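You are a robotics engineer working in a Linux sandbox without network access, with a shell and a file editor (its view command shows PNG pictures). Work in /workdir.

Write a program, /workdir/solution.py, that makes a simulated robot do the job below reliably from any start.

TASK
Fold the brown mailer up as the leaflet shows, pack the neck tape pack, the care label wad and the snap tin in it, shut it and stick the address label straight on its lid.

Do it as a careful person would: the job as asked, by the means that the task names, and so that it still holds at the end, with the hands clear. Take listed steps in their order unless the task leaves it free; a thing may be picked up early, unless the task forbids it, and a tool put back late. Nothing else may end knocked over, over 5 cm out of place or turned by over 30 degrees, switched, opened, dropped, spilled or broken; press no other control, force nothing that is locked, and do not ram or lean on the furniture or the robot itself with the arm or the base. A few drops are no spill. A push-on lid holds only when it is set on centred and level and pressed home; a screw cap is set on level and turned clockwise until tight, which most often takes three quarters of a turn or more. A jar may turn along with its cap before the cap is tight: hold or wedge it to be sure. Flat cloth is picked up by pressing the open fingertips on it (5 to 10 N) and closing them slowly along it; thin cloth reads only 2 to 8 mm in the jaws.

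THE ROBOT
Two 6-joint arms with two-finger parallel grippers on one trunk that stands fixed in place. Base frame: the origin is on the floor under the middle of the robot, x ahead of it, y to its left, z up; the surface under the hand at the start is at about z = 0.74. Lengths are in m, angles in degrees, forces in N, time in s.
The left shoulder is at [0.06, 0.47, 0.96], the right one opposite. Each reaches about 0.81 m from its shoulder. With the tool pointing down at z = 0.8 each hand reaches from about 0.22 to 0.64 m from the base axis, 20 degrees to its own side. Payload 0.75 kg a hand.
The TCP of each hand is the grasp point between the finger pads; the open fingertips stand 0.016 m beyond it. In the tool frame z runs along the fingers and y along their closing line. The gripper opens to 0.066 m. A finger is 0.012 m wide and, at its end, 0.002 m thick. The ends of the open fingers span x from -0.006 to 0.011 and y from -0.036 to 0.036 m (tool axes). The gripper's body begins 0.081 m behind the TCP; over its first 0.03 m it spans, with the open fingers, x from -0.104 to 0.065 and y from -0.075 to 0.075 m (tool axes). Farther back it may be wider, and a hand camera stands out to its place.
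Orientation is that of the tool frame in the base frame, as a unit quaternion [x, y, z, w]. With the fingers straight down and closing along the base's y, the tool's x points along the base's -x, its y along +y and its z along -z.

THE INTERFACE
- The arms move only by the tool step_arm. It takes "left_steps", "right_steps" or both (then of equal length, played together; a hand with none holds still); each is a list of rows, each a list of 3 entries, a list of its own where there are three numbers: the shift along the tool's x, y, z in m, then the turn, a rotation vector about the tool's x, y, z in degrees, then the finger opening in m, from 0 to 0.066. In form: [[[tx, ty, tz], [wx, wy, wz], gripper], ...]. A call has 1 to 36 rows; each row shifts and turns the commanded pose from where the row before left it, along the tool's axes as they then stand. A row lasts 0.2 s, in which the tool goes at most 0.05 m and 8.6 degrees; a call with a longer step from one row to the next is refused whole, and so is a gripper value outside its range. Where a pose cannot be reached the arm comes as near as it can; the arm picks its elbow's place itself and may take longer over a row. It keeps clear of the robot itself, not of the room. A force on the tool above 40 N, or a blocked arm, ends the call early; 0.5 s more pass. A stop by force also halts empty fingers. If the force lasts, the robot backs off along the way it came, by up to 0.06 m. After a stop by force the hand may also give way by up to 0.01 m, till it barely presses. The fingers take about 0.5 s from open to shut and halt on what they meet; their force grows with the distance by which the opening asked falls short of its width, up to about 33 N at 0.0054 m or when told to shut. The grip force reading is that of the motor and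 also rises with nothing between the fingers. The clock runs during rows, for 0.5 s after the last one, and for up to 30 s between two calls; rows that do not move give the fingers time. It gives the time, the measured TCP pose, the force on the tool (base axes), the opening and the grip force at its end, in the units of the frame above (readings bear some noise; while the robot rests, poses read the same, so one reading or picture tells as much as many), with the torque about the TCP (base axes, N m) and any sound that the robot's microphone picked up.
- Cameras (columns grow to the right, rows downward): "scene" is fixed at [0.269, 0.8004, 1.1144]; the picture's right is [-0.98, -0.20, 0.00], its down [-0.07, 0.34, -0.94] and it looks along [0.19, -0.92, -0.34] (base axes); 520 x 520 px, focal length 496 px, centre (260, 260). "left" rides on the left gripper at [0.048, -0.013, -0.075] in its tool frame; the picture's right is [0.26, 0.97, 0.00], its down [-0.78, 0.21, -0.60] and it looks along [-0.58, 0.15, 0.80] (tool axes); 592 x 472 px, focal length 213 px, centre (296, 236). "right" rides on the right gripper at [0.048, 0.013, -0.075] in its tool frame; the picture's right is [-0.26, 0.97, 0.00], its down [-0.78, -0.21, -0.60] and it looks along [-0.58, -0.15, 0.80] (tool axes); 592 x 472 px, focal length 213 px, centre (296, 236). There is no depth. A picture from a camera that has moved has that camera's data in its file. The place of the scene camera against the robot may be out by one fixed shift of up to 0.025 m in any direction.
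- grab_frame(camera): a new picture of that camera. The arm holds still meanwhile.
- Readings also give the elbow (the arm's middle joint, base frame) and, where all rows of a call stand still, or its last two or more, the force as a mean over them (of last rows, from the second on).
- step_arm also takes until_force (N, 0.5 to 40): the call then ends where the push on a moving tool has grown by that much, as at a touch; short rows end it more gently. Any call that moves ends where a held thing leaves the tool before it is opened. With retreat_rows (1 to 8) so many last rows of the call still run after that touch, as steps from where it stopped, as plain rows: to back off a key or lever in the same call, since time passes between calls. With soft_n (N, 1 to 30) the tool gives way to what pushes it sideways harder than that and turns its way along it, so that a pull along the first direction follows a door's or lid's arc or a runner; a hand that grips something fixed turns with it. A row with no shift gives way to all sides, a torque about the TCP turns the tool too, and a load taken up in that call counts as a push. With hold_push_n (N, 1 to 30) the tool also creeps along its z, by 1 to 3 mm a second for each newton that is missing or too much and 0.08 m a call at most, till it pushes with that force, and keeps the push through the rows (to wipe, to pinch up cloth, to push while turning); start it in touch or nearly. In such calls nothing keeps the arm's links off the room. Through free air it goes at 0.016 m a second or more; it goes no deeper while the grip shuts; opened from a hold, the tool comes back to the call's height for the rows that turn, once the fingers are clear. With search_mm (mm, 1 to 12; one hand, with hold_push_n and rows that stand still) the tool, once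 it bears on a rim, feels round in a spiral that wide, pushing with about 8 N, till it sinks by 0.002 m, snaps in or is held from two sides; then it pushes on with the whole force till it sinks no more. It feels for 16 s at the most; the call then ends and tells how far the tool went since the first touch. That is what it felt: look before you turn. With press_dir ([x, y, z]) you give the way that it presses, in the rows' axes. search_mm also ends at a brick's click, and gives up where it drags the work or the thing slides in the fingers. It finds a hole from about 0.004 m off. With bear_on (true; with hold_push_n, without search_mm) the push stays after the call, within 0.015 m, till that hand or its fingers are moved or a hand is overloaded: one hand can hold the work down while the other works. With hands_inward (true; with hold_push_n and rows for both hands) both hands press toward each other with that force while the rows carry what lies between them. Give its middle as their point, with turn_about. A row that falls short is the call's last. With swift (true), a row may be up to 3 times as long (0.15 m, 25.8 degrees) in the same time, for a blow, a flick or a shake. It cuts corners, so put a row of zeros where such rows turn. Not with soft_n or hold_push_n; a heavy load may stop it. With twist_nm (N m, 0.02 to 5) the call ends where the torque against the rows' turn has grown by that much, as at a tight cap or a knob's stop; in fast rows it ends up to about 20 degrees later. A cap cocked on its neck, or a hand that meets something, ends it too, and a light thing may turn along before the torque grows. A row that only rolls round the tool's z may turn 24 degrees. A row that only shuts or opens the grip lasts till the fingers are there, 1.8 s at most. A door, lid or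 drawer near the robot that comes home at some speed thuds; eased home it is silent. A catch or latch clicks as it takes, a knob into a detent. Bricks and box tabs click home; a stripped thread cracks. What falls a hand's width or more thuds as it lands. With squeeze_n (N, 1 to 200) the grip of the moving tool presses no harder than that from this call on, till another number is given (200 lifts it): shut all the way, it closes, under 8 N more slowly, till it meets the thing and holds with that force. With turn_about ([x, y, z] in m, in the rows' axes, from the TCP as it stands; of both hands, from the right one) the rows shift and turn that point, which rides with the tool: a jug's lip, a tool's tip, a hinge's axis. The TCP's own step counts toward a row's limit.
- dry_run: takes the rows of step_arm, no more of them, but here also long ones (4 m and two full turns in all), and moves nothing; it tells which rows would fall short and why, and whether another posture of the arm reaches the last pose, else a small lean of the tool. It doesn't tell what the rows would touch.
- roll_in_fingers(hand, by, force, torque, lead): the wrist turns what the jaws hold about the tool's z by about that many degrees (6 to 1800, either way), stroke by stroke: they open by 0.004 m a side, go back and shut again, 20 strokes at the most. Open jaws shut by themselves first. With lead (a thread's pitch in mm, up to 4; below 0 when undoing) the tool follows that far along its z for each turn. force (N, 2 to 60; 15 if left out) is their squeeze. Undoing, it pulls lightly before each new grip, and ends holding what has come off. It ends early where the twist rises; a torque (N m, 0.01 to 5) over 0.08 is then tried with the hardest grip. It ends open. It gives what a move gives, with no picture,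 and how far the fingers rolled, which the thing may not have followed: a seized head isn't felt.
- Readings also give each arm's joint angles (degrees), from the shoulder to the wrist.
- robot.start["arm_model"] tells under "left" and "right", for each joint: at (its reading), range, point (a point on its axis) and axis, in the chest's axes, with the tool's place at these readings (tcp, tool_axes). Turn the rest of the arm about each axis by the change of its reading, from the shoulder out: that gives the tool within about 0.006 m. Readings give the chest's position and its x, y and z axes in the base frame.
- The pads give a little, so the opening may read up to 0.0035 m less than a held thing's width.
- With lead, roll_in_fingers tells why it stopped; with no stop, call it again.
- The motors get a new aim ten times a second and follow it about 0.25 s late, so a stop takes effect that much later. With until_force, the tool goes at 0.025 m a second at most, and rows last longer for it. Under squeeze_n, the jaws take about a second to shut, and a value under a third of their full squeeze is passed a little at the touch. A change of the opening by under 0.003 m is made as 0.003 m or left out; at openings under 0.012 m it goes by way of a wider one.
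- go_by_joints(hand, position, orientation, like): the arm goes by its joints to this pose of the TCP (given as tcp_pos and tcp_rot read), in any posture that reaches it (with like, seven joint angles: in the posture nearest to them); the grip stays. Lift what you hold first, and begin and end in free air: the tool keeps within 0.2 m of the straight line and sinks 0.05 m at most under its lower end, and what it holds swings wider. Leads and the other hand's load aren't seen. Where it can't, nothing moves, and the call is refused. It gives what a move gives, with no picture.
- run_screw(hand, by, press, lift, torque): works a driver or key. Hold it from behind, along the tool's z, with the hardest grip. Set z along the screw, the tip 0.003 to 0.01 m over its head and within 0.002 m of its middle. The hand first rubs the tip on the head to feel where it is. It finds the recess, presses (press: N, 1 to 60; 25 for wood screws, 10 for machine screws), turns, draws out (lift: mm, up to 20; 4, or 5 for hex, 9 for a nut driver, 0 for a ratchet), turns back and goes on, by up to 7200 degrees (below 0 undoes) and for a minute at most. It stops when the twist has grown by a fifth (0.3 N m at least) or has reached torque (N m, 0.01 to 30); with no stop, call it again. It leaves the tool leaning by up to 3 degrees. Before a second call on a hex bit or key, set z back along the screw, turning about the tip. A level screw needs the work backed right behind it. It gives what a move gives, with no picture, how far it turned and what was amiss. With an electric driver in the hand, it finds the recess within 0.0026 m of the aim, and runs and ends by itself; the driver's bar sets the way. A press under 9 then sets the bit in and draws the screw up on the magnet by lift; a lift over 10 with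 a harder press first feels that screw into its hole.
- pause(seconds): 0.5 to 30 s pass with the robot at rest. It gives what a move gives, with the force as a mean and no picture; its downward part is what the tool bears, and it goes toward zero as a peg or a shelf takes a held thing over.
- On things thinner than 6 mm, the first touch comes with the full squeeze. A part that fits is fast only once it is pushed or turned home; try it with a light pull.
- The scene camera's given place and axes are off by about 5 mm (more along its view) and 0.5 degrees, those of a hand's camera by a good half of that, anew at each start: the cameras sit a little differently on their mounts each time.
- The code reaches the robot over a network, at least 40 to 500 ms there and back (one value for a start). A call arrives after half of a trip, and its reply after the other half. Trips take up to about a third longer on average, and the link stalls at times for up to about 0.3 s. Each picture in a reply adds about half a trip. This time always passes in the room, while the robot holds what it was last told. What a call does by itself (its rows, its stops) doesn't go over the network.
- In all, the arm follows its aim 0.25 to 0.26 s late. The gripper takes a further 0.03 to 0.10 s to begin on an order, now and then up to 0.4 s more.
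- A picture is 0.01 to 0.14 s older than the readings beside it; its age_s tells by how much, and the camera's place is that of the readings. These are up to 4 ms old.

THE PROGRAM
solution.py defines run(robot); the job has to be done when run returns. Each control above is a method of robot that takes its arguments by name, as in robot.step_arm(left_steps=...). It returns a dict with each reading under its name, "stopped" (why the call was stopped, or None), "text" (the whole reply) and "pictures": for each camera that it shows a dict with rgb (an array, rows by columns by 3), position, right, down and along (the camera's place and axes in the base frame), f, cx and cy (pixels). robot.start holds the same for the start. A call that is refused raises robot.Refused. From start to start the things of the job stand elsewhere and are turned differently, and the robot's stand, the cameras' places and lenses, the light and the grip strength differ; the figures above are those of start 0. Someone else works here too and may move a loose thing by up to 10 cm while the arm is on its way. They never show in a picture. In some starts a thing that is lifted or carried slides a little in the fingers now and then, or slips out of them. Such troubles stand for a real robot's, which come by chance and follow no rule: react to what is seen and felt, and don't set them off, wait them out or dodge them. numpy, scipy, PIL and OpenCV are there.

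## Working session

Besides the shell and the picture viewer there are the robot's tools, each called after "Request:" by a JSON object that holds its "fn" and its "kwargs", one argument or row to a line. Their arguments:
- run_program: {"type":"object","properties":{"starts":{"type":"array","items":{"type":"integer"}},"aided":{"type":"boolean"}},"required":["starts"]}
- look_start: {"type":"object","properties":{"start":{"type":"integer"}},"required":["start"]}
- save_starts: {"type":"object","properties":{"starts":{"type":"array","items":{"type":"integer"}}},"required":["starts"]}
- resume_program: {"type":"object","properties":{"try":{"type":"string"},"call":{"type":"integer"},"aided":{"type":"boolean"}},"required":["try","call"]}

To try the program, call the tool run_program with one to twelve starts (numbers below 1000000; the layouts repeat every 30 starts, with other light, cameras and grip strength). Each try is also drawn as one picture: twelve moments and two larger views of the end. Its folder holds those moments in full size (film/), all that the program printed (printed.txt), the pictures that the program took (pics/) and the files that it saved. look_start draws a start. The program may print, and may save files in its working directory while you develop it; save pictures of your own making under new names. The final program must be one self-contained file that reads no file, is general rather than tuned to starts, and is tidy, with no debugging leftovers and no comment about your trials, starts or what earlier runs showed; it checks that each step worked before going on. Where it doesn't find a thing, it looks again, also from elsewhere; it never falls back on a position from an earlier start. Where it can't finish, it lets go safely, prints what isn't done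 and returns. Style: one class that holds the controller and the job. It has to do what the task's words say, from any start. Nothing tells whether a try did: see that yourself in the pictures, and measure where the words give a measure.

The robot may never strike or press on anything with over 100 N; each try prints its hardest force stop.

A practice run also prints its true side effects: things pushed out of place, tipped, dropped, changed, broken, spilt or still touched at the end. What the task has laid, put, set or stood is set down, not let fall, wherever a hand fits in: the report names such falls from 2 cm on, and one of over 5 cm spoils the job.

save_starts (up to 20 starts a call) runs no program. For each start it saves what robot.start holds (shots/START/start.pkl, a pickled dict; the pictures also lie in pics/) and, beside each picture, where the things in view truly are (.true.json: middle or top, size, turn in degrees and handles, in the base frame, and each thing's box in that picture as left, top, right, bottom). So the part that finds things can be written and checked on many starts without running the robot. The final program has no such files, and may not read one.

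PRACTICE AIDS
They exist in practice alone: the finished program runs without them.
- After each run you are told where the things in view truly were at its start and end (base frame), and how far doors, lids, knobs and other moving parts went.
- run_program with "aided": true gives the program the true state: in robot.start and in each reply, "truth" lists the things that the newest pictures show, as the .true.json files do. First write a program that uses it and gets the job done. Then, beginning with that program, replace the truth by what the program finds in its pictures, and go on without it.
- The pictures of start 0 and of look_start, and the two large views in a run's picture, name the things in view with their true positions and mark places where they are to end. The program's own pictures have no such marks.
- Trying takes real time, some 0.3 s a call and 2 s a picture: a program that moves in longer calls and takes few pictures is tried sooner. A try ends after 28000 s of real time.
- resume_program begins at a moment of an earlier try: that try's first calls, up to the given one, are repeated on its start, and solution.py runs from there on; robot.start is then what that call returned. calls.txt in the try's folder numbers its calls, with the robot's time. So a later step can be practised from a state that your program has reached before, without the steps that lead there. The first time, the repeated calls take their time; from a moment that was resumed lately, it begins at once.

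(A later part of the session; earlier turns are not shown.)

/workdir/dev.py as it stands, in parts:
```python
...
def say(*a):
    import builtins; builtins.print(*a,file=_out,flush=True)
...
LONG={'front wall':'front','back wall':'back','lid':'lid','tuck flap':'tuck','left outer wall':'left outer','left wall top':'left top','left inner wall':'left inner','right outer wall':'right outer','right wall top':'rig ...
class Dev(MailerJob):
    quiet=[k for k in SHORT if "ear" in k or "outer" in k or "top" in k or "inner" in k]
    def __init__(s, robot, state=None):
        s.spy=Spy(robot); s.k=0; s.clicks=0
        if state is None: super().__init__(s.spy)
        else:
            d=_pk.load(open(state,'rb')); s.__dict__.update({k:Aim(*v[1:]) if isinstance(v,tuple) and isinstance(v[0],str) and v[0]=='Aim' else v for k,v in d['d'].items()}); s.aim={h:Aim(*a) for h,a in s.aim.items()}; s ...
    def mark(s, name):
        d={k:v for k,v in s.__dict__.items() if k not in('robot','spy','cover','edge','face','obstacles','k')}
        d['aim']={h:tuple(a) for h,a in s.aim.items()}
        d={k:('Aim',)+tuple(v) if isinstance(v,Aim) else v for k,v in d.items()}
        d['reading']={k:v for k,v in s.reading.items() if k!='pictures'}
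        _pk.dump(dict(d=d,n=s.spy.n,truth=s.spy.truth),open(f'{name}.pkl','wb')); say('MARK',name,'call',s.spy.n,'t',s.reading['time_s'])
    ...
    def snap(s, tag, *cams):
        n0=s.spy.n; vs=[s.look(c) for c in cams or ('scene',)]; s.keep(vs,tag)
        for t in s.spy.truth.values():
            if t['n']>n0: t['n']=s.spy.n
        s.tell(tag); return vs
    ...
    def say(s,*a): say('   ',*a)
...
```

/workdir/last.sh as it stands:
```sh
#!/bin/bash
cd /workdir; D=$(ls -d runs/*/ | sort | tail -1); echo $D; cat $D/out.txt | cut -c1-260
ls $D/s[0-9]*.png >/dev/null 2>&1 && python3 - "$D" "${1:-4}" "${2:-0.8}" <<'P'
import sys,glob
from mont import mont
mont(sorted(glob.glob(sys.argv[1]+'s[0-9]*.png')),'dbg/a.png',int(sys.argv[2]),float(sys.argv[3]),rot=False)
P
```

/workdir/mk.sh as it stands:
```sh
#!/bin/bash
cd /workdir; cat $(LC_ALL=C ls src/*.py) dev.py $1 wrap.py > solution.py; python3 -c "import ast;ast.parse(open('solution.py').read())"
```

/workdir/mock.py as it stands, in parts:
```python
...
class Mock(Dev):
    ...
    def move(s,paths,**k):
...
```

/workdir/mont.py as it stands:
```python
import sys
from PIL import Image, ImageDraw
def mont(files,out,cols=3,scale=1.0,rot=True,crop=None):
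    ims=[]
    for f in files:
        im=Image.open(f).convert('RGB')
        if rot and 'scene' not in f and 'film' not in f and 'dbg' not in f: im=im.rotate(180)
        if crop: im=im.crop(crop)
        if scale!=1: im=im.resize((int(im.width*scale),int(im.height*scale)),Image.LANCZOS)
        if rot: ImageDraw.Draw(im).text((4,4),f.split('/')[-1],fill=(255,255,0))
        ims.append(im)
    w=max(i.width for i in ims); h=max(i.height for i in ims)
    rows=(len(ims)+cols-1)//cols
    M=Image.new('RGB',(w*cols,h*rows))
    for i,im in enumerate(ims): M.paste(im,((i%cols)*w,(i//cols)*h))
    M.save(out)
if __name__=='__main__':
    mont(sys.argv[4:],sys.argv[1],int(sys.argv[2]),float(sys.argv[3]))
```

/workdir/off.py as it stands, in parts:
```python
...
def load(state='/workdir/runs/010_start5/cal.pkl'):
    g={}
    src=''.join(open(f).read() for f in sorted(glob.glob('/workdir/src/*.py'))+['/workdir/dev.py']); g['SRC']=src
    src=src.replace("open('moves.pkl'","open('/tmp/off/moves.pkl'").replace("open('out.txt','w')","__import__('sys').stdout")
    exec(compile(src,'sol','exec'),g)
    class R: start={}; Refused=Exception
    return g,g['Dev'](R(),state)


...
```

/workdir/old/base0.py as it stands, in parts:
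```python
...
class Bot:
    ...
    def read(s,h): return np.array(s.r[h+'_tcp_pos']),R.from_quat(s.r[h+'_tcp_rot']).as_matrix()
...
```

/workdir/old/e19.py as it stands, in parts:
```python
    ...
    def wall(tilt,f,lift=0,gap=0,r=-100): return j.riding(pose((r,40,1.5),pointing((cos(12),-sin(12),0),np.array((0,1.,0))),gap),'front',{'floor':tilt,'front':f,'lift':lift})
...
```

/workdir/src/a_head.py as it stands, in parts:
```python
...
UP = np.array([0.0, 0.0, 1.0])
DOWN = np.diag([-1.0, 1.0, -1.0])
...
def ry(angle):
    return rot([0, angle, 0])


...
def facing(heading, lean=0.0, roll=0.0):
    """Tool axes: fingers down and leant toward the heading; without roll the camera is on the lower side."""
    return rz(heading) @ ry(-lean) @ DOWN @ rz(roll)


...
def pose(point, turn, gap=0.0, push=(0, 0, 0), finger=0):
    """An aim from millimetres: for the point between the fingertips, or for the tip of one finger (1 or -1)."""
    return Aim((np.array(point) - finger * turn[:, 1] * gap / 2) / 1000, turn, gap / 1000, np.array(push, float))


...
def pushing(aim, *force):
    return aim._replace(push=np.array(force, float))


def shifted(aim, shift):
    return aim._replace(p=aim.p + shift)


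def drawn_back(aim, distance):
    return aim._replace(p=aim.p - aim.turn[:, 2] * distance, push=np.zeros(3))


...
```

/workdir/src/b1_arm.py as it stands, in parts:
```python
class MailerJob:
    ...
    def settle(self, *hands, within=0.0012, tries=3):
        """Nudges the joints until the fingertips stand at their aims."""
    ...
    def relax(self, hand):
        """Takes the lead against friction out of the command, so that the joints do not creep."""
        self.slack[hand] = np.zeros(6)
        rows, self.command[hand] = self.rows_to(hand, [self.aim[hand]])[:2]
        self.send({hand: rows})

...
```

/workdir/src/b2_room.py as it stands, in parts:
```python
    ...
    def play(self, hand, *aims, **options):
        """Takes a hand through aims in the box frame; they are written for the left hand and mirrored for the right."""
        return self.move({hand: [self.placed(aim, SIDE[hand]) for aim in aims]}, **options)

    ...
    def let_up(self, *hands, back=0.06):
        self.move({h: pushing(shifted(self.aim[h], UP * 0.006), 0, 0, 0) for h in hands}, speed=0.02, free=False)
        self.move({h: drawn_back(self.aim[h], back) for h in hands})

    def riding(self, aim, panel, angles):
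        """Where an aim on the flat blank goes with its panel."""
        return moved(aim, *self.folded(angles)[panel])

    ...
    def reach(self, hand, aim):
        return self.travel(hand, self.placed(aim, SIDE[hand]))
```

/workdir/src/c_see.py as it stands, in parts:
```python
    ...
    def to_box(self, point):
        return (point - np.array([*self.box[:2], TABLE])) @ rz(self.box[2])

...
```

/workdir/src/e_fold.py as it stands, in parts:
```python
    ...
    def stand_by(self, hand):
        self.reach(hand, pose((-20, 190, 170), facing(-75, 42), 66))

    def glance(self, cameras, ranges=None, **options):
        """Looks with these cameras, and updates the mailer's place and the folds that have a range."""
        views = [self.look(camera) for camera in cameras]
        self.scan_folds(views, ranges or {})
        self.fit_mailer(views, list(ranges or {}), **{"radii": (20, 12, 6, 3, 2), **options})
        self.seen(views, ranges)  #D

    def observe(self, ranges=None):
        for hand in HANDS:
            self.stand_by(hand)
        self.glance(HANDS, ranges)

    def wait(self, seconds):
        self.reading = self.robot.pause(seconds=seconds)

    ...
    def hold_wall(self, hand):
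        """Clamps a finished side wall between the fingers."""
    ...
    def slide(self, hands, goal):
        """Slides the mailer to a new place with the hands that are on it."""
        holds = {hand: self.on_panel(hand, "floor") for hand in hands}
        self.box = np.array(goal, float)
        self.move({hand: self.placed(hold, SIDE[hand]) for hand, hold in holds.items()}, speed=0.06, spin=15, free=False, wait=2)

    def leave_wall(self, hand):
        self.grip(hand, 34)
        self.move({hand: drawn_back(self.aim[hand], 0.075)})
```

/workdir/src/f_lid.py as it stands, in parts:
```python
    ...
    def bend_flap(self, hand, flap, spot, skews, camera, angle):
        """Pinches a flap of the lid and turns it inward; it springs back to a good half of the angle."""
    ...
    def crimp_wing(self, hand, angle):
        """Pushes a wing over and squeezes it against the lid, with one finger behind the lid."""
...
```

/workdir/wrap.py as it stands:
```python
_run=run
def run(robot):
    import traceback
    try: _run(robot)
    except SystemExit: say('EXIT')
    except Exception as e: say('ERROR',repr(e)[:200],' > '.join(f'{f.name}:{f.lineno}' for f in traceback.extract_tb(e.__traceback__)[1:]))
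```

```bash
cd /workdir && sed -i 's/if k in SHORT and abs(t\[.now.\])>0.7)/if k in SHORT and abs(t["now"])>0.7 and k not in s.quiet)/; s/^class Dev(MailerJob):/class Dev(MailerJob):\n    quiet=()/' dev.py && ./last.sh 4 0.7 | sed -E 's/ (lfe|lbe|rfe|rbe|lo|lt|li|ro|rt|ri)=[-0-9]+\??//g'
```

```text
runs/066_start5/
    wall right 8.5
True
[318] see box [0.31, -0.001, 0.741] 0 t0 F=89 B=89 L=-27 lw=15 | l[-22.1 190.6 169.9] F[ 5 -2  0] r[-23.3 -89.7  42.8] F[-1 -1 14]
      fit [313.   -0.2  -0.7] {'lid': -27.2, 'tuck': 0.2, 'left wing': 15.0}
    pinch left 1.9
[323] tuck box [0.31, -0.001, 0.741] -1 t0 F=89 B=90 L=-24 T=111 lw=15 | l[ 65.   54.8 167.8] F[-1  3  6] r[-23.5 -89.2  42.8] F[-1 -2 14]
[328] see box [0.31, -0.001, 0.741] 0 t0 F=89 B=90 L=-26 T=61? lw=15 | l[-19.5 190.4 168.5] F[ 6 -3 -2] r[-22.4 -89.6  42.8] F[ 0 -1 12]
      fit [312.3   0.1  -1. ] {'lid': -26.2, 'tuck': 63.7, 'left wing': 16.4}
MARK tuck call 328 t 644.2
    pinch left 1.9
[333] left wing box [0.314, -0.002, 0.743] -2 t1 F=89 B=90? L=-17 T=61 lw=106 | l[ 50.1  68.2 142.3] F[-5 11  1] r[-21.7 -90.   42.8] F[ 0 -2 13]
[337] bent box [0.31, 0.0, 0.742] 0 t0 F=89 B=90 L=-29 T=61 lw=58 | l[ 41.3 122.1 181.1] F[ 5 -6  1] r[-22.3 -89.4  42.8] F[-1  0 12]
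MARK bent call 337 t 663.4
[340] pushed box [0.31, 0.0, 0.743] 0 t1 F=90 B=90? L=-30 T=61 lw=118 | l[ 76.1  64.8 127.2] F[-6  5  4] r[-22.3 -89.2  42.8] F[-1  0 12]
    crimp 0.0166 0.01787503951848667
[343] crimped box [0.311, 0.0, 0.743] -1 t1 F=90 B=90 L=-27 T=61 lw=160 | l[ 81.   45.1 125.9] F[-3  4  2] r[-21.9 -89.8  42.5] F[ 0 -1 12]
[347] see box [0.311, 0.0, 0.742] -1 t0 F=90 B=90 L=-29 T=61? lw=95 | l[-19.1 191.4 169. ] F[ 8 -4 -2] r[-21.8 -89.4  42.7] F[ 0 -1 11]
      fit [312.5   0.   -1.2] {'lid': -29.8, 'tuck': 62.3, 'left wing': 97.4}
MARK lwing call 347 t 693.0
```

View /workdir/dbg/a.png

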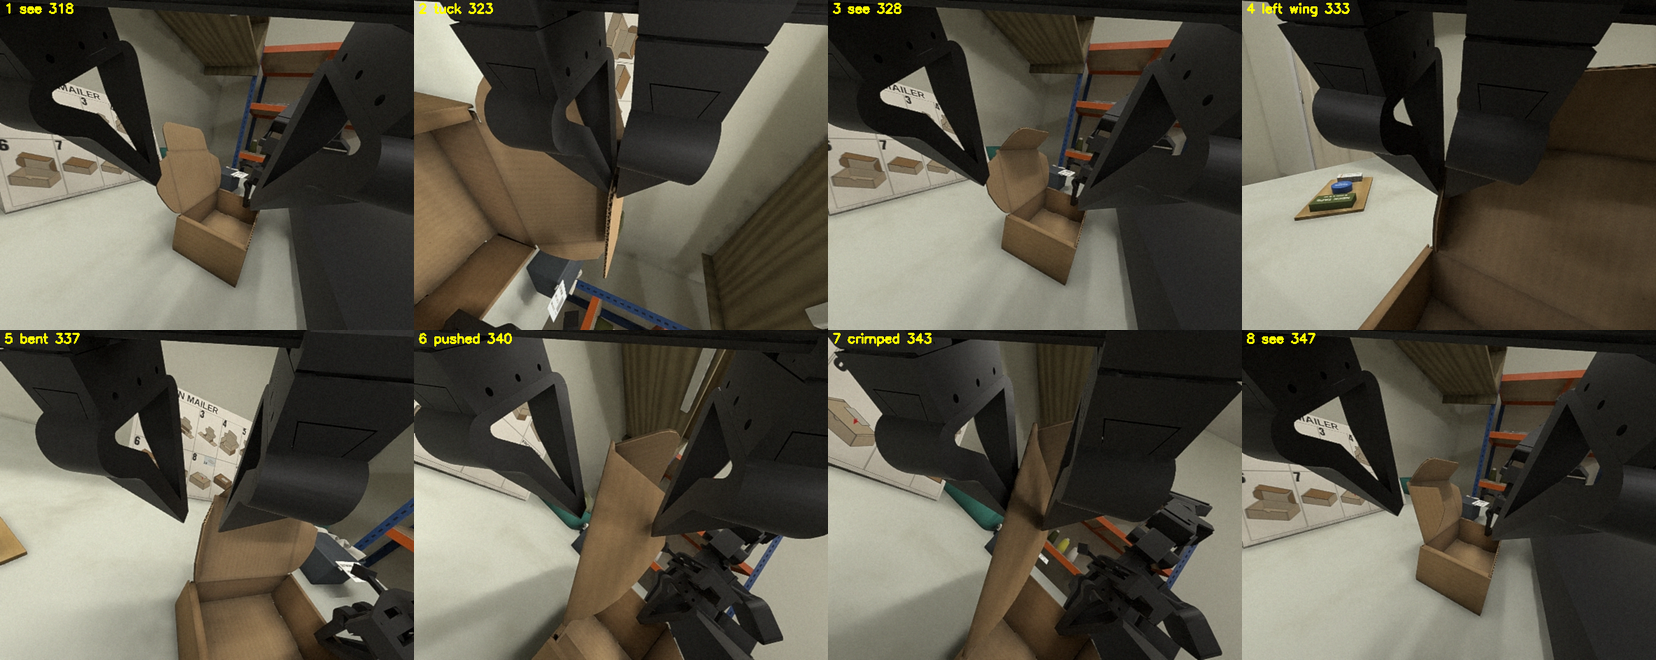

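```bash
cd /workdir && cat >> src/f_lid.py <<'E'

    def pin_wall(self, hand):
        """Presses on top of a side wall from outside, clear of the wing that is to slide in beside it."""
        aim = pose((12, 89.5, 66.5), facing(-90, 38, -90), 0)
        self.reach(hand, drawn_back(aim, 0.05))
        self.play(hand, shifted(aim, UP * 0.006), speed=0.06)
        self.settle(hand)
        self.play(hand, aim, pushing(aim, 0, 0, -15), speed=0.02, free=False, wait=1)
        self.relax(hand)

    def shut_lid(self, hand):
        """Draws the lid down with one finger while the other tucks the flap in behind the front wall."""
        def on(panel, u, lid, tuck=0.0):
            return 1000 * self.riding(pose((u, 30, 0), DOWN), panel, {"back": 90, "lid": lid, "tuck": tuck}).p

        def draw(lid, lean=0.0, gap=66.0):
            turn = ry(-lean) @ facing(-90, 6)
            return pose(on("lid", 211, lid), turn, gap, finger=np.sign(turn[0, 1]))

        def nip(lid, tuck):
            chord = on("lid", 211, lid) - on("tuck", 255, lid, tuck)
            return draw(lid, np.degrees(np.arctan2(chord[2], chord[0])), np.linalg.norm(chord))

        behind = draw(self.angles["lid"] - 8)
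        self.reach(hand, drawn_back(behind, 0.085))
        self.play(hand, behind, speed=0.08)
        for stage in ([draw(lid) for lid in np.linspace(self.angles["lid"], 20, 5)], [draw(30), draw(38)], [draw(46, 8)],
                      [nip(50, 80), nip(52, 100), nip(54, 115)], [nip(60, 115), nip(67, 110)], [draw(70, 15, 45), draw(80, 8, 50)],
                      [draw(90, 0, 50), pushing(draw(90, 0, 50), 0, 0, -10)]):
            self.play(hand, *stage, speed=0.04, free=False, wait=2)
            self.snap("shutting", hand, "scene")  #D
E
sed -i 's/^    quiet=()/    quiet=[k for k in SHORT if "ear" in k or "outer" in k or "top" in k or "inner" in k]/' dev.py
python3 - <<'E'
s=open('/workdir/dev.py').read()
s=s.replace("class Dev(MailerJob):\n    quiet=","class Dev(MailerJob):\n    quiet=") ; open('/workdir/dev.py','w').write(s)
E
cat > e38.py <<'E'
def run(robot):
    j=Dev(robot,'/workdir/runs/066_start5/lwing.pkl'); L,R='left','right'
    j.leave_wall(R); j.stand_by(R)
    say(j.hold_wall(L)); j.slide([L],(0.315,0.04,0)); j.move({L:pushing(j.aim[L],0,0,-4)},free=False)
    j.stand_by(R); j.glance([R],{'lid':(-45,-10),'right wing':(-10,20)})
    assert j.bend_flap(R,'wing',(186,122),(55,25),1,105)
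    j.crimp_wing(R,156)
    j.stand_by(R); j.slide([L],(0.315,0.02,0)); j.leave_wall(L)
    j.observe({'lid':(-45,-10),'tuck':(40,90),'right wing':(60,120)}); j.mark('wings')
    j.pin_wall(R); j.snap('pinned',L,R); j.mark('pinned')
    j.shut_lid(L); j.mark('pressed')
    j.let_up(L); j.snap('up',L,R); j.wait(10); j.let_up(R); j.observe({'lid':(40,95)}); j.mark('shut')
E
python3 mock.py e38.py && ./mk.sh e38.py
```

```text
  line 4>slide `self.move({hand: self.placed(hold, SIDE[hand]) for hand, hol` left left wing=12
  line 4 left left wing=14
  line 8>slide `self.move({hand: self.placed(hold, SIDE[hand]) for hand, hol` left left wing=11
  line 11>shut_lid `self.play(hand, *stage, speed=0.04, free=False, wait=2)` left plinth=-16
  line 11>shut_lid `self.play(hand, *stage, speed=0.04, free=False, wait=2)` left plinth=-4
mock ok
```

```bash
cd /workdir && python3 - <<'E'
s=open('src/f_lid.py').read()
s=s.replace('pose(on("lid", 211, lid), turn','pose(on("lid", 199, lid), turn').replace('chord = on("lid", 211, lid) - on("tuck", 255, lid, tuck)','chord = on("lid", 199, lid) - on("tuck", 252, lid, tuck)')
s=s.replace('''        def draw(lid, lean=0.0, gap=66.0):
            turn = ry(-lean) @ facing(-90, 6)
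            return pose(on("lid", 199, lid), turn''','''        def draw(lid, lean=0.0, gap=66.0):
            turn = ry(-lean) @ facing(-90, 6)
            return pose(on("lid", np.interp(lid, (30, 50), (213, 199)), lid), turn''')
s=s.replace("[draw(46, 8)]","[draw(46, 4)]")
open('src/f_lid.py','w').write(s)
E
sed -i 's/j.slide(\[L\],(0.315,0.02,0))/j.slide([L],(0.325,0.02,0))/' e38.py; python3 mock.py e38.py && ./mk.sh e38.py
```

```text
  line 4>slide `self.move({hand: self.placed(hold, SIDE[hand]) for hand, hol` left left wing=12
  line 4 left left wing=14
  line 8>slide `self.move({hand: self.placed(hold, SIDE[hand]) for hand, hol` left left wing=14
  line 11>shut_lid `self.play(hand, *stage, speed=0.04, free=False, wait=2)` left other=23
  line 12>let_up `self.move({h: pushing(shifted(self.aim[h], UP * 0.006), 0, 0` left other=23
mock ok
```

Request:
{"fn": "resume_program", "kwargs": {
  "try": "066_start5",
  "call": 347,
  "aided": true
}}

```text
start 5: the program ran to its end; ended at 813 s after 63 calls; force stops 1, the hardest at 51 N; side effects: tp box lid is still touched; tp box flap is still touched; tp box right roll is still touched; picture: runs/067_start5/film.png
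truly, at the start (base frame, m): brown mailer middle [0.35, 0.013, 0.741], turned -90.0 degrees; neck tape pack middle [0.432, 0.344, 0.756], turned 131.0 degrees; brown mailer inside top [0.354, 0.013, 0.743], turned -90.0 degrees; care label wad middle [0.531, 0.441, 0.757], turned 138.0 degrees; snap tin middle [0.48, 0.397, 0.757], turned 134.0 degrees; address label middle [0.355, -0.283, 0.816], turned -94.0 degrees; brown mailer front wall middle [0.263, 0.013, 0.741], turned to 0.0 degrees (shut 90.0, open 0.0); brown mailer right front ear middle [0.263, -0.102, 0.741], turned to -0.0 degrees (shut 90.0, open 0.0); trim board middle [0.481, 0.392, 0.744], turned 134.0 degrees; brown mailer right outer wall middle [0.35, -0.112, 0.741], turned to -0.0 degrees (shut 90.0, open 0.0); brown mailer left front ear middle [0.264, 0.128, 0.741], turned to -0.0 degrees (shut 90.0, open 0.0); brown mailer right wall top middle [0.35, -0.147, 0.741], turned to 0.0 degrees (shut 90.0, open 0.0); brown mailer back wall middle [0.439, 0.013, 0.741], turned to -0.0 degrees (shut 90.0, open 0.0); brown mailer left outer wall middle [0.351, 0.138, 0.741], turned to -0.0 degrees (shut 90.0, open 0.0); brown mailer right back ear middle [0.437, -0.102, 0.741], turned to 0.0 degrees (shut 90.0, open 0.0); brown mailer right inner wall middle [0.35, -0.181, 0.741], turned to 0.0 degrees (shut 90.0, open 0.0)
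truly, at the end (base frame, m): brown mailer middle [0.319, 0.019, 0.741], turned -89.0 degrees; address label middle [0.355, -0.283, 0.816], turned -94.0 degrees; brown mailer right wall top middle [0.321, -0.07, 0.805], turned to 81.4 degrees (shut 90.0, open 0.0); brown mailer right lid wing middle [0.328, -0.062, 0.839], turned to 92.3 degrees (shut 90.0, open 0.0); brown mailer tuck flap middle [0.293, 0.019, 0.883], turned to 87.9 degrees (shut 90.0, open 0.0); brown mailer right outer wall middle [0.322, -0.074, 0.773], turned to 90.4 degrees (shut 90.0, open 0.0); brown mailer right inner wall middle [0.321, -0.067, 0.774], turned to 97.9 degrees (shut 90.0, open 0.0); brown mailer lid middle [0.347, 0.02, 0.851], turned to 31.8 degrees (shut 90.0, open 0.0); brown mailer right front ear middle [0.29, -0.071, 0.772], turned to 90.0 degrees (shut 90.0, open 0.0); brown mailer left lid wing middle [0.325, 0.099, 0.839], turned to 95.2 degrees (shut 90.0, open 0.0); brown mailer left wall top middle [0.317, 0.11, 0.805], turned to 81.5 degrees (shut 90.0, open 0.0); brown mailer front wall middle [0.263, 0.018, 0.773], turned to 89.5 degrees (shut 90.0, open 0.0); brown mailer back wall middle [0.376, 0.021, 0.773], turned to 90.2 degrees (shut 90.0, open 0.0); brown mailer left inner wall middle [0.318, 0.106, 0.775], turned to 97.8 degrees (shut 90.0, open 0.0); brown mailer left front ear middle [0.286, 0.109, 0.772], turned to 89.5 degrees (shut 90.0, open 0.0); brown mailer left outer wall middle [0.317, 0.113, 0.773], turned to 89.6 degrees (shut 90.0, open 0.0)
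truly, parts that move: brown mailer front wall turns from 90 (shut) to 0 (open) degrees: 0 at the start, 0 to 89.5 on the way, 89.5 at the end; brown mailer right front ear turns from 90 (shut) to 0 (open) degrees: -0 at the start, -0 to 90 on the way, 90 at the end; brown mailer right outer wall turns from 90 (shut) to 0 (open) degrees: -0 at the start, -0 to 90.4 on the way, 90.4 at the end; brown mailer left front ear turns from 90 (shut) to 0 (open) degrees: -0 at the start, -0 to 89.8 on the way, 89.5 at the end; brown mailer right wall top turns from 90 (shut) to 0 (open) degrees: 0 at the start, 0 to 81.4 on the way, 81.4 at the end; brown mailer back wall turns from 90 (shut) to 0 (open) degrees: -0 at the start, -0 to 91.2 on the way, 90.2 at the end; brown mailer left outer wall turns from 90 (shut) to 0 (open) degrees: -0 at the start, -0 to 90.4 on the way, 89.6 at the end; brown mailer right back ear turns from 90 (shut) to 0 (open) degrees: 0 at the start, 0 to 90 on the way, 89.5 at the end
```

```bash
cd /workdir && ./last.sh 6 0.55
```

```text
runs/067_start5/
    wall left 8.5
True
[360] see box [0.314, 0.036, 0.742] 1 t0 F=90 B=90 L=-29 T=61? lw=95 | l[-23.9  88.3  45.8] F[-3  0 17] r[ -26.1 -191.1  171.1] F[-4 -5  2]
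      fit [317.6  39.5   1.1] {'lid': -28.6, 'right wing': 3.2}
    pinch right 2.1
[365] right wing box [0.318, 0.037, 0.742] 3 t0 F=90 B=89 L=-20 T=61 lw=95 rw=106 | l[-23.2  88.8  45.7] F[ 1  0 19] r[ 53.8 -69.9 144. ] F[ -5 -12   2]
[371] pushed box [0.315, 0.036, 0.743] 0 t1 F=90 B=90? L=-31 T=61 lw=95? rw=116 | l[-23.3  88.4  45.7] F[-1  0 17] r[ 78.9 -67.4 129.1] F[-7 -6  3]
    crimp 0.0195 0.019139783909495917
[374] crimped box [0.316, 0.036, 0.744] 1 t1 F=90 B=90 L=-32 T=61 lw=95 rw=155 | l[-22.9  89.2  45.5] F[-1  1 17] r[ 85.9 -46.4 129. ] F[-3 -4  2]
[384] see box [0.321, 0.022, 0.741] 0 t0 F=90? B=90? L=-29? T=61 lw=95 rw=92 | l[-17.9 187.8 170.8] F[ 5 -4 -1] r[ -18.6 -193.7  169.8] F[ 5  6 -2]
      fit [323.   22.8  -0.3] {'lid': -29.0, 'tuck': 62.4, 'right wing': 96.3}
MARK wings call 384 t 778.0
[392] pinned box [0.321, 0.022, 0.742] 0 t0 F=90 B=90 L=-29 T=61 lw=95 rw=92 | l[-18.6 188.8 170.4] F[ 3 -2 -2] r[ 12.4 -90.5  69. ] F[ 1  3 14]
MARK pinned call 392 t 788.4
[397] shutting box [0.321, 0.021, 0.742] 0 t0 F=90 B=91 L=18 T=61 lw=95 rw=92 | l[ -5.8  29.4 153.8] F[  8 -11   1] r[ 11.7 -90.7  68.6] F[ 1  3 18]
[400] shutting box [0.321, 0.021, 0.741] 0 t0 F=90 B=91 L=32 T=57 lw=95 rw=92 | l[-26.1  30.2 142. ] F[ 3 -3 12] r[ 11.8 -90.7  68.6] F[ 2  4 14]
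[403] shutting box [0.321, 0.021, 0.741] 0 t0 F=90 B=91 L=36 T=57 lw=95 rw=92 | l[-30.9  29.9 136.2] F[ 2  0 11] r[ 11.8 -90.7  68.6] F[ 2  2 15]
[406] shutting box [0.32, 0.021, 0.741] 0 t0 F=90 B=88 L=30 T=77 lw=95 rw=92 | l[-12.5  28.9 139.9] F[ 0  7 20] r[ 12.2 -91.2  68.5] F[ 1  1 17]
[409] shutting box [0.32, 0.02, 0.741] 1 t0 F=90 B=88? L=49 T=78 lw=95 rw=92 | l[-27.3  26.8 110.5] F[-5 10 23] r[ 12.5 -91.3  68.9] F[ 1  0 18]
  STOP 410 step_arm stopped in row 5 (left hand): the force on the tool passed its limit at 51 N (the readings are from after the 
EXIT
```

View /workdir/dbg/a.png

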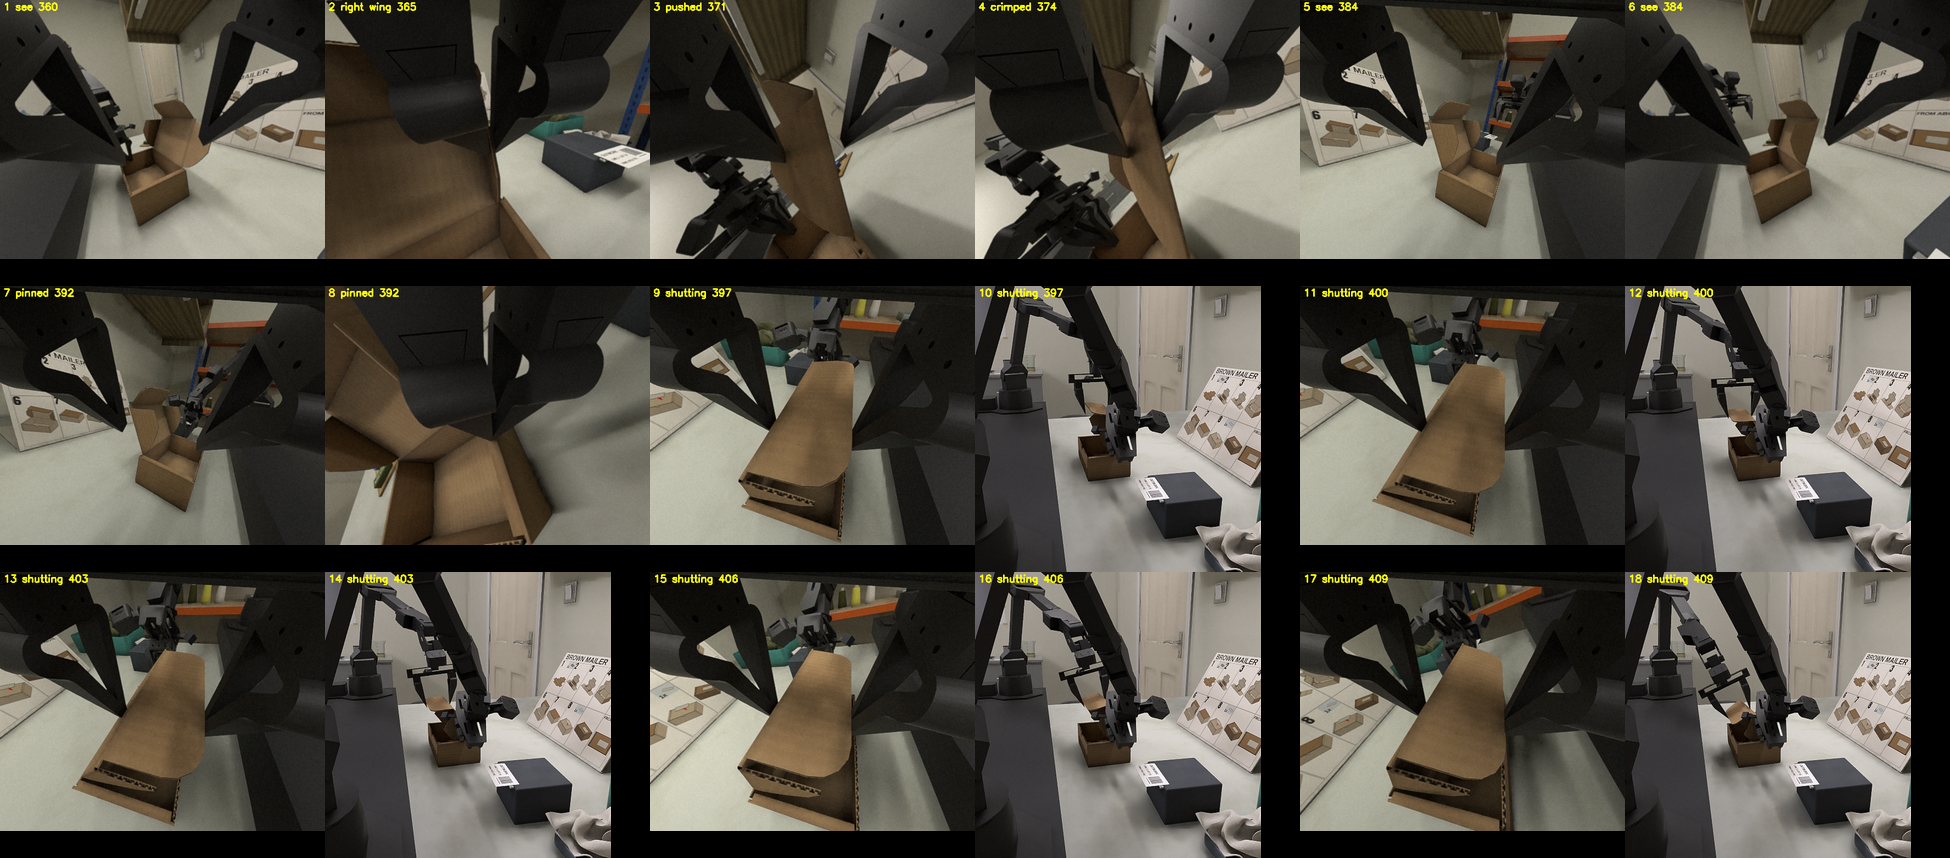

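```bash
cd /workdir && python3 - <<'E'
s=open('src/f_lid.py').read()
i=s.index('    def shut_lid')
s=s[:i]+'''    def shut_lid(self, hand):
        """Draws the lid forward, then nips lid and tuck flap so that the flap dips in behind the front wall."""
        def on(panel, u, lid, tuck=0.0):
            return 1000 * self.riding(pose((u, 34, 0), DOWN), panel, {"back": 90, "lid": lid, "tuck": tuck}).p

        def finger(spot, far, lean, gap):
            turn = ry(-lean) @ facing(-90, 4)
            return pose(spot, turn, gap, finger=far * np.sign(turn[0, 1]))

        def draw(lid):
            return finger(on("lid", 211, lid) + (np.interp(lid, (0, 45), (10, 2)), 0, 0), -1, 0, 20)

        def nip(lid, tuck):
            chord = on("lid", 199, lid) - on("tuck", 252, lid, tuck)
            lean = max(-10, np.degrees(np.arctan2(chord[2], chord[0])))
            return finger(on("tuck", 252, lid, tuck), -1, lean, np.linalg.norm(chord))

        def shut(lid, lean=0):
            return finger(on("lid", 199, lid), 1, lean, 50)

        behind = draw(self.angles["lid"] - 8)
        self.reach(hand, drawn_back(behind, 0.085))
        self.play(hand, behind, speed=0.08)
        self.play(hand, *map(draw, np.linspace(self.angles["lid"], 52, 9)), speed=0.06, free=False, wait=10)
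        self.snap("drawn", hand)  #D
        tuck = self.angles["tuck"]
        self.play(hand, draw(38), draw(24), shifted(draw(24), UP * 0.04), shifted(nip(28, tuck), UP * 0.025), speed=0.08)
        self.snap("over", hand, "scene")  #D
        for stage in ([nip(28, tuck), nip(38, tuck), nip(48, tuck + 3)], [nip(50, 80), nip(52, 100), nip(54, 116)],
                      [nip(60, 116), nip(67, 112)], [shut(70, 15), shut(80, 8)], [shut(90), pushing(shut(90), 0, 0, -10)]):
            self.play(hand, *stage, speed=0.04, free=False, wait=2)
            self.snap("shutting", hand, "scene")  #D
'''
open('src/f_lid.py','w').write(s)
E
cat > e39.py <<'E'
def run(robot):
    j=Dev(robot,'/workdir/runs/067_start5/pinned.pkl'); L,R='left','right'
    j.shut_lid(L); j.mark('pressed')
    j.let_up(L); j.snap('up',L,R); j.wait(10); j.let_up(R); j.angles.update(lid=85,tuck=90); j.observe({'lid':(40,95)}); j.mark('shut')
E
python3 mock.py e39.py && ./mk.sh e39.py
```

```text
  line 3>shut_lid `self.reach(hand, drawn_back(behind, 0.085))` left ease(j6)=4
  line 3>shut_lid `self.play(hand, *map(draw, np.linspace(self.angles["lid"], 5` left tuck=13
  line 3>shut_lid `self.play(hand, *stage, speed=0.04, free=False, wait=2)` left tuck=11
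  line 3>shut_lid `self.play(hand, *stage, speed=0.04, free=False, wait=2)` left other=23
  line 4>let_up `self.move({h: pushing(shifted(self.aim[h], UP * 0.006), 0, 0` left other=23
mock ok
```

Request:
{"fn": "resume_program", "kwargs": {
  "try": "067_start5",
  "call": 392,
  "aided": true
}}

```text
start 5: the program ran to its end; ended at 845 s after 33 calls; force stops 0; side effects: none; picture: runs/068_start5/film.png
truly, at the start (base frame, m): brown mailer middle [0.35, 0.013, 0.741], turned -90.0 degrees; neck tape pack middle [0.432, 0.344, 0.756], turned 131.0 degrees; brown mailer inside top [0.354, 0.013, 0.743], turned -90.0 degrees; care label wad middle [0.531, 0.441, 0.757], turned 138.0 degrees; snap tin middle [0.48, 0.397, 0.757], turned 134.0 degrees; address label middle [0.355, -0.283, 0.816], turned -94.0 degrees; brown mailer front wall middle [0.263, 0.013, 0.741], turned to 0.0 degrees (shut 90.0, open 0.0); brown mailer right front ear middle [0.263, -0.102, 0.741], turned to -0.0 degrees (shut 90.0, open 0.0); trim board middle [0.481, 0.392, 0.744], turned 134.0 degrees; brown mailer right outer wall middle [0.35, -0.112, 0.741], turned to -0.0 degrees (shut 90.0, open 0.0); brown mailer left front ear middle [0.264, 0.128, 0.741], turned to -0.0 degrees (shut 90.0, open 0.0); brown mailer right wall top middle [0.35, -0.147, 0.741], turned to 0.0 degrees (shut 90.0, open 0.0); brown mailer back wall middle [0.439, 0.013, 0.741], turned to -0.0 degrees (shut 90.0, open 0.0); brown mailer left outer wall middle [0.351, 0.138, 0.741], turned to -0.0 degrees (shut 90.0, open 0.0); brown mailer right back ear middle [0.437, -0.102, 0.741], turned to 0.0 degrees (shut 90.0, open 0.0); brown mailer right inner wall middle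 [0.35, -0.181, 0.741], turned to 0.0 degrees (shut 90.0, open 0.0)
truly, at the end (base frame, m): brown mailer middle [0.32, 0.021, 0.741], turned -90.0 degrees; neck tape pack middle [0.432, 0.344, 0.756], turned 131.0 degrees; care label wad middle [0.531, 0.441, 0.757], turned 138.0 degrees; snap tin middle [0.48, 0.397, 0.757], turned 134.0 degrees; address label middle [0.355, -0.283, 0.816], turned -94.0 degrees; brown mailer right lid wing middle [0.319, -0.06, 0.822], turned to 92.3 degrees (shut 90.0, open 0.0); brown mailer left lid wing middle [0.318, 0.101, 0.822], turned to 95.2 degrees (shut 90.0, open 0.0); brown mailer right wall top middle [0.321, -0.069, 0.805], turned to 81.4 degrees (shut 90.0, open 0.0); brown mailer left wall top middle [0.32, 0.111, 0.805], turned to 81.5 degrees (shut 90.0, open 0.0); brown mailer right outer wall middle [0.321, -0.073, 0.773], turned to 89.6 degrees (shut 90.0, open 0.0); brown mailer left outer wall middle [0.32, 0.114, 0.773], turned to 89.6 degrees (shut 90.0, open 0.0); brown mailer right inner wall middle [0.321, -0.066, 0.775], turned to 97.9 degrees (shut 90.0, open 0.0); brown mailer left inner wall middle [0.32, 0.107, 0.775], turned to 97.8 degrees (shut 90.0, open 0.0); brown mailer tuck flap middle [0.264, 0.021, 0.87], turned to 48.6 degrees (shut 90.0, open 0.0); label feeder middle [0.416, -0.287, 0.777], turned -94.0 degrees; brown mailer lid middle [0.334, 0.021, 0.839], turned to 49.7 degrees (shut 90.0, open 0.0)
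truly, parts that move: brown mailer front wall turns from 90 (shut) to 0 (open) degrees: 0 at the start, 0 to 90.9 on the way, 90.7 at the end; brown mailer right front ear turns from 90 (shut) to 0 (open) degrees: -0 at the start, -0 to 89.5 on the way, 89.5 at the end; brown mailer right outer wall turns from 90 (shut) to 0 (open) degrees: -0 at the start, -0 to 89.7 on the way, 89.6 at the end; brown mailer left front ear turns from 90 (shut) to 0 (open) degrees: -0 at the start, -0 to 90 on the way, 89.5 at the end; brown mailer right wall top turns from 90 (shut) to 0 (open) degrees: 0 at the start, 0 to 81.4 on the way, 81.4 at the end; brown mailer back wall turns from 90 (shut) to 0 (open) degrees: -0 at the start, -0 to 91.2 on the way, 90.8 at the end; brown mailer left outer wall turns from 90 (shut) to 0 (open) degrees: -0 at the start, -0 to 90.4 on the way, 89.6 at the end; brown mailer right back ear turns from 90 (shut) to 0 (open) degrees: 0 at the start, 0 to 89.5 on the way, 89.5 at the end
```

```bash
cd /workdir && ./last.sh 6 0.55
```

```text
runs/068_start5/
[396] drawn box [0.32, 0.021, 0.742] 1 t0 F=90? B=91 L=48 T=61 lw=95 rw=92 | l[ -0.4  33.6 125.5] F[ 8 -8  0] r[ 11.6 -90.7  68.6] F[ 2  2 17]
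[399] over box [0.32, 0.021, 0.742] 1 t0 F=90 B=91 L=22 T=61 lw=95 rw=92 | l[  4.4  35.5 181.2] F[-8  9 -2] r[ 11.8 -90.7  68.6] F[ 2  2 16]
[402] shutting box [0.32, 0.021, 0.742] 1 t0 F=90 B=91 L=41 T=73 lw=95 rw=92 | l[-23.   31.5 131.6] F[ 6 -8  2] r[ 11.9 -90.7  69. ] F[ 2  3 16]
[405] shutting box [0.32, 0.021, 0.741] 0 t0 F=90 B=91? L=54 T=100 lw=95 rw=92 | l[-27.3  30.7 115.7] F[ 1 -6  3] r[ 11.9 -90.8  69. ] F[ 1  2 16]
[408] shutting box [0.32, 0.021, 0.741] 0 t0 F=90 B=91? L=60 T=100 lw=95 rw=92 | l[-32.7  27.6 102.1] F[-2  1 16] r[ 12.  -90.8  68.9] F[ 2  2 17]
[411] shutting box [0.32, 0.021, 0.741] 0 t0 F=89 B=91? L=77 T=61 lw=95 rw=92 | l[-47.5  31.5  79.9] F[-3  6  2] r[ 11.9 -90.8  69. ] F[ 1  1 17]
[414] shutting box [0.32, 0.021, 0.741] 0 t0 F=91 B=91? L=87 T=41 lw=95 rw=92 | l[-49.6  31.8  69.8] F[-1 -1 18] r[ 11.9 -90.8  69. ] F[ 1  2 14]
MARK pressed call 414 t 820.8
[418] up box [0.32, 0.021, 0.742] 0 t0 F=91 B=91 L=50 T=49 lw=95 rw=92 | l[-50.7  35.9 133.9] F[-1  1 -5] r[ 11.6 -91.   68.7] F[ 0  0 18]
[425] see box [0.32, 0.021, 0.741] 0 t0 F=91? B=91? L=50 T=49 lw=95 rw=92 | l[-18.2 190.4 170.1] F[ 5 -3 -1] r[ -17.8 -189.   170.9] F[ 5  5 -2]
      fit [321.8  21.9  -0.2] {'lid': 51.2}
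MARK shut call 425 t 844.1
```

View /workdir/dbg/a.png

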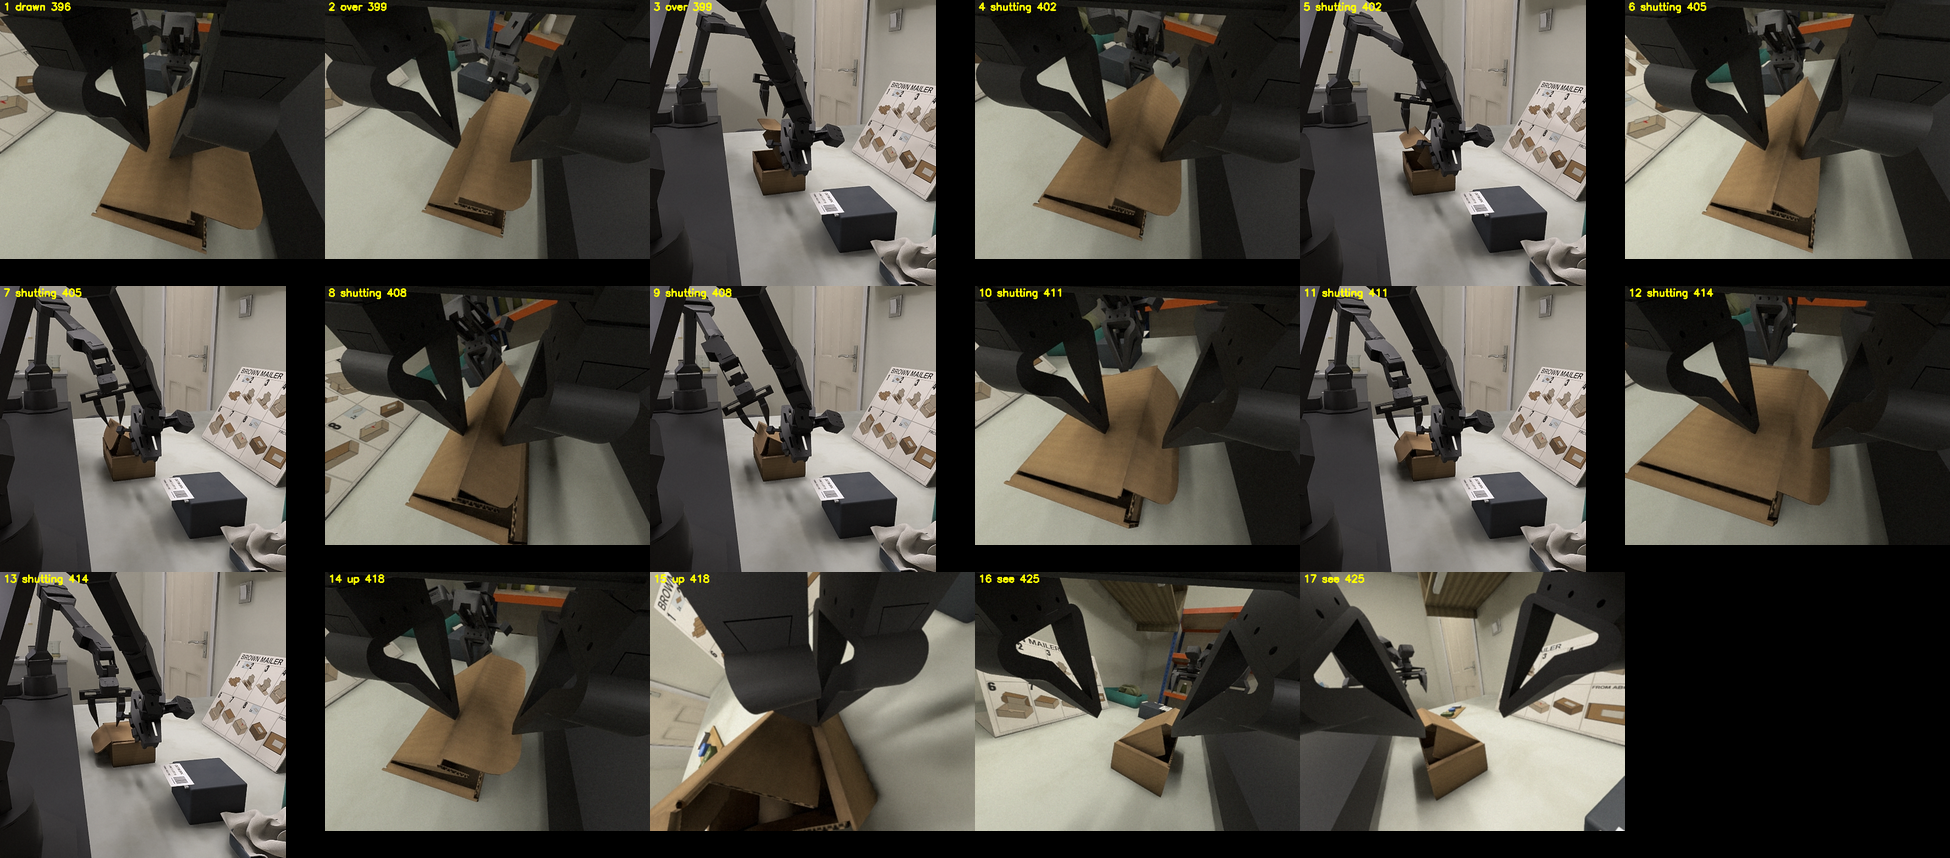

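```bash
cd /workdir && python3 - <<'E'
s=open('src/f_lid.py').read()
s=s.replace('''        def nip(lid, tuck):
            chord = on("lid", 199, lid) - on("tuck", 252, lid, tuck)
            lean = max(-10, np.degrees(np.arctan2(chord[2], chord[0])))
            return finger(on("tuck", 252, lid, tuck), -1, lean, np.linalg.norm(chord))
''','''        def nip(lid, tuck, force=0.0):
            chord = on("lid", 187, lid) - on("tuck", 266, lid, tuck)
            lean = max(-10, np.degrees(np.arctan2(chord[2], chord[0])))
            aim = finger(on("tuck", 266, lid, tuck), -1, lean, min(66, np.linalg.norm(chord)))
            return pushing(aim, *aim.turn[:, 2] * force)
''')
s=s.replace('''shifted(nip(28, tuck), UP * 0.025)''','''shifted(nip(24, tuck), UP * 0.02)''')
s=s.replace('''([nip(28, tuck), nip(38, tuck), nip(48, tuck + 3)], [nip(50, 80), nip(52, 100), nip(54, 116)],
                      [nip(60, 116), nip(67, 112)], [shut(70, 15), shut(80, 8)], [shut(90), pushing(shut(90), 0, 0, -10)]):''','''([nip(24, tuck), nip(35, tuck + 8, 1), nip(44, 80, 2)], [nip(47, 95, 3), nip(50, 108, 4), nip(52, 119, 5)],
                      [nip(58, 119, 5), nip(65, 115, 5)], [shut(68, 15), shut(80, 8)], [shut(90), pushing(shut(90), 0, 0, -10)]):''')
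s=s.replace('''        def shut(lid, lean=0):
            return finger(on("lid", 199, lid), 1, lean, 50)''','''        def shut(lid, lean=0):
            return pushing(finger(on("lid", 187, lid), 1, lean, 62), 0, 0, -3)''')
s=s.replace('''self.snap("shutting", hand, "scene")  #D''','''self.snap("shutting", hand, "scene"); self.say("aim", 1000 * self.to_box(self.aim[hand].p), self.aim[hand].gap, self.reading[f"{hand}_finger_gap"])  #D''')
open('src/f_lid.py','w').write(s)
E
python3 mock.py e39.py && ./mk.sh e39.py
```

```text
  line 3>shut_lid `self.reach(hand, drawn_back(behind, 0.085))` left ease(j6)=4
  line 3>shut_lid `self.play(hand, *map(draw, np.linspace(self.angles["lid"], 5` left tuck=13
  line 3>shut_lid `self.play(hand, *stage, speed=0.04, free=False, wait=2)` left tuck=8
  line 3>shut_lid `self.play(hand, *stage, speed=0.04, free=False, wait=2)` left other=23
  line 4>let_up `self.move({h: pushing(shifted(self.aim[h], UP * 0.006), 0, 0` left other=22
mock ok
```

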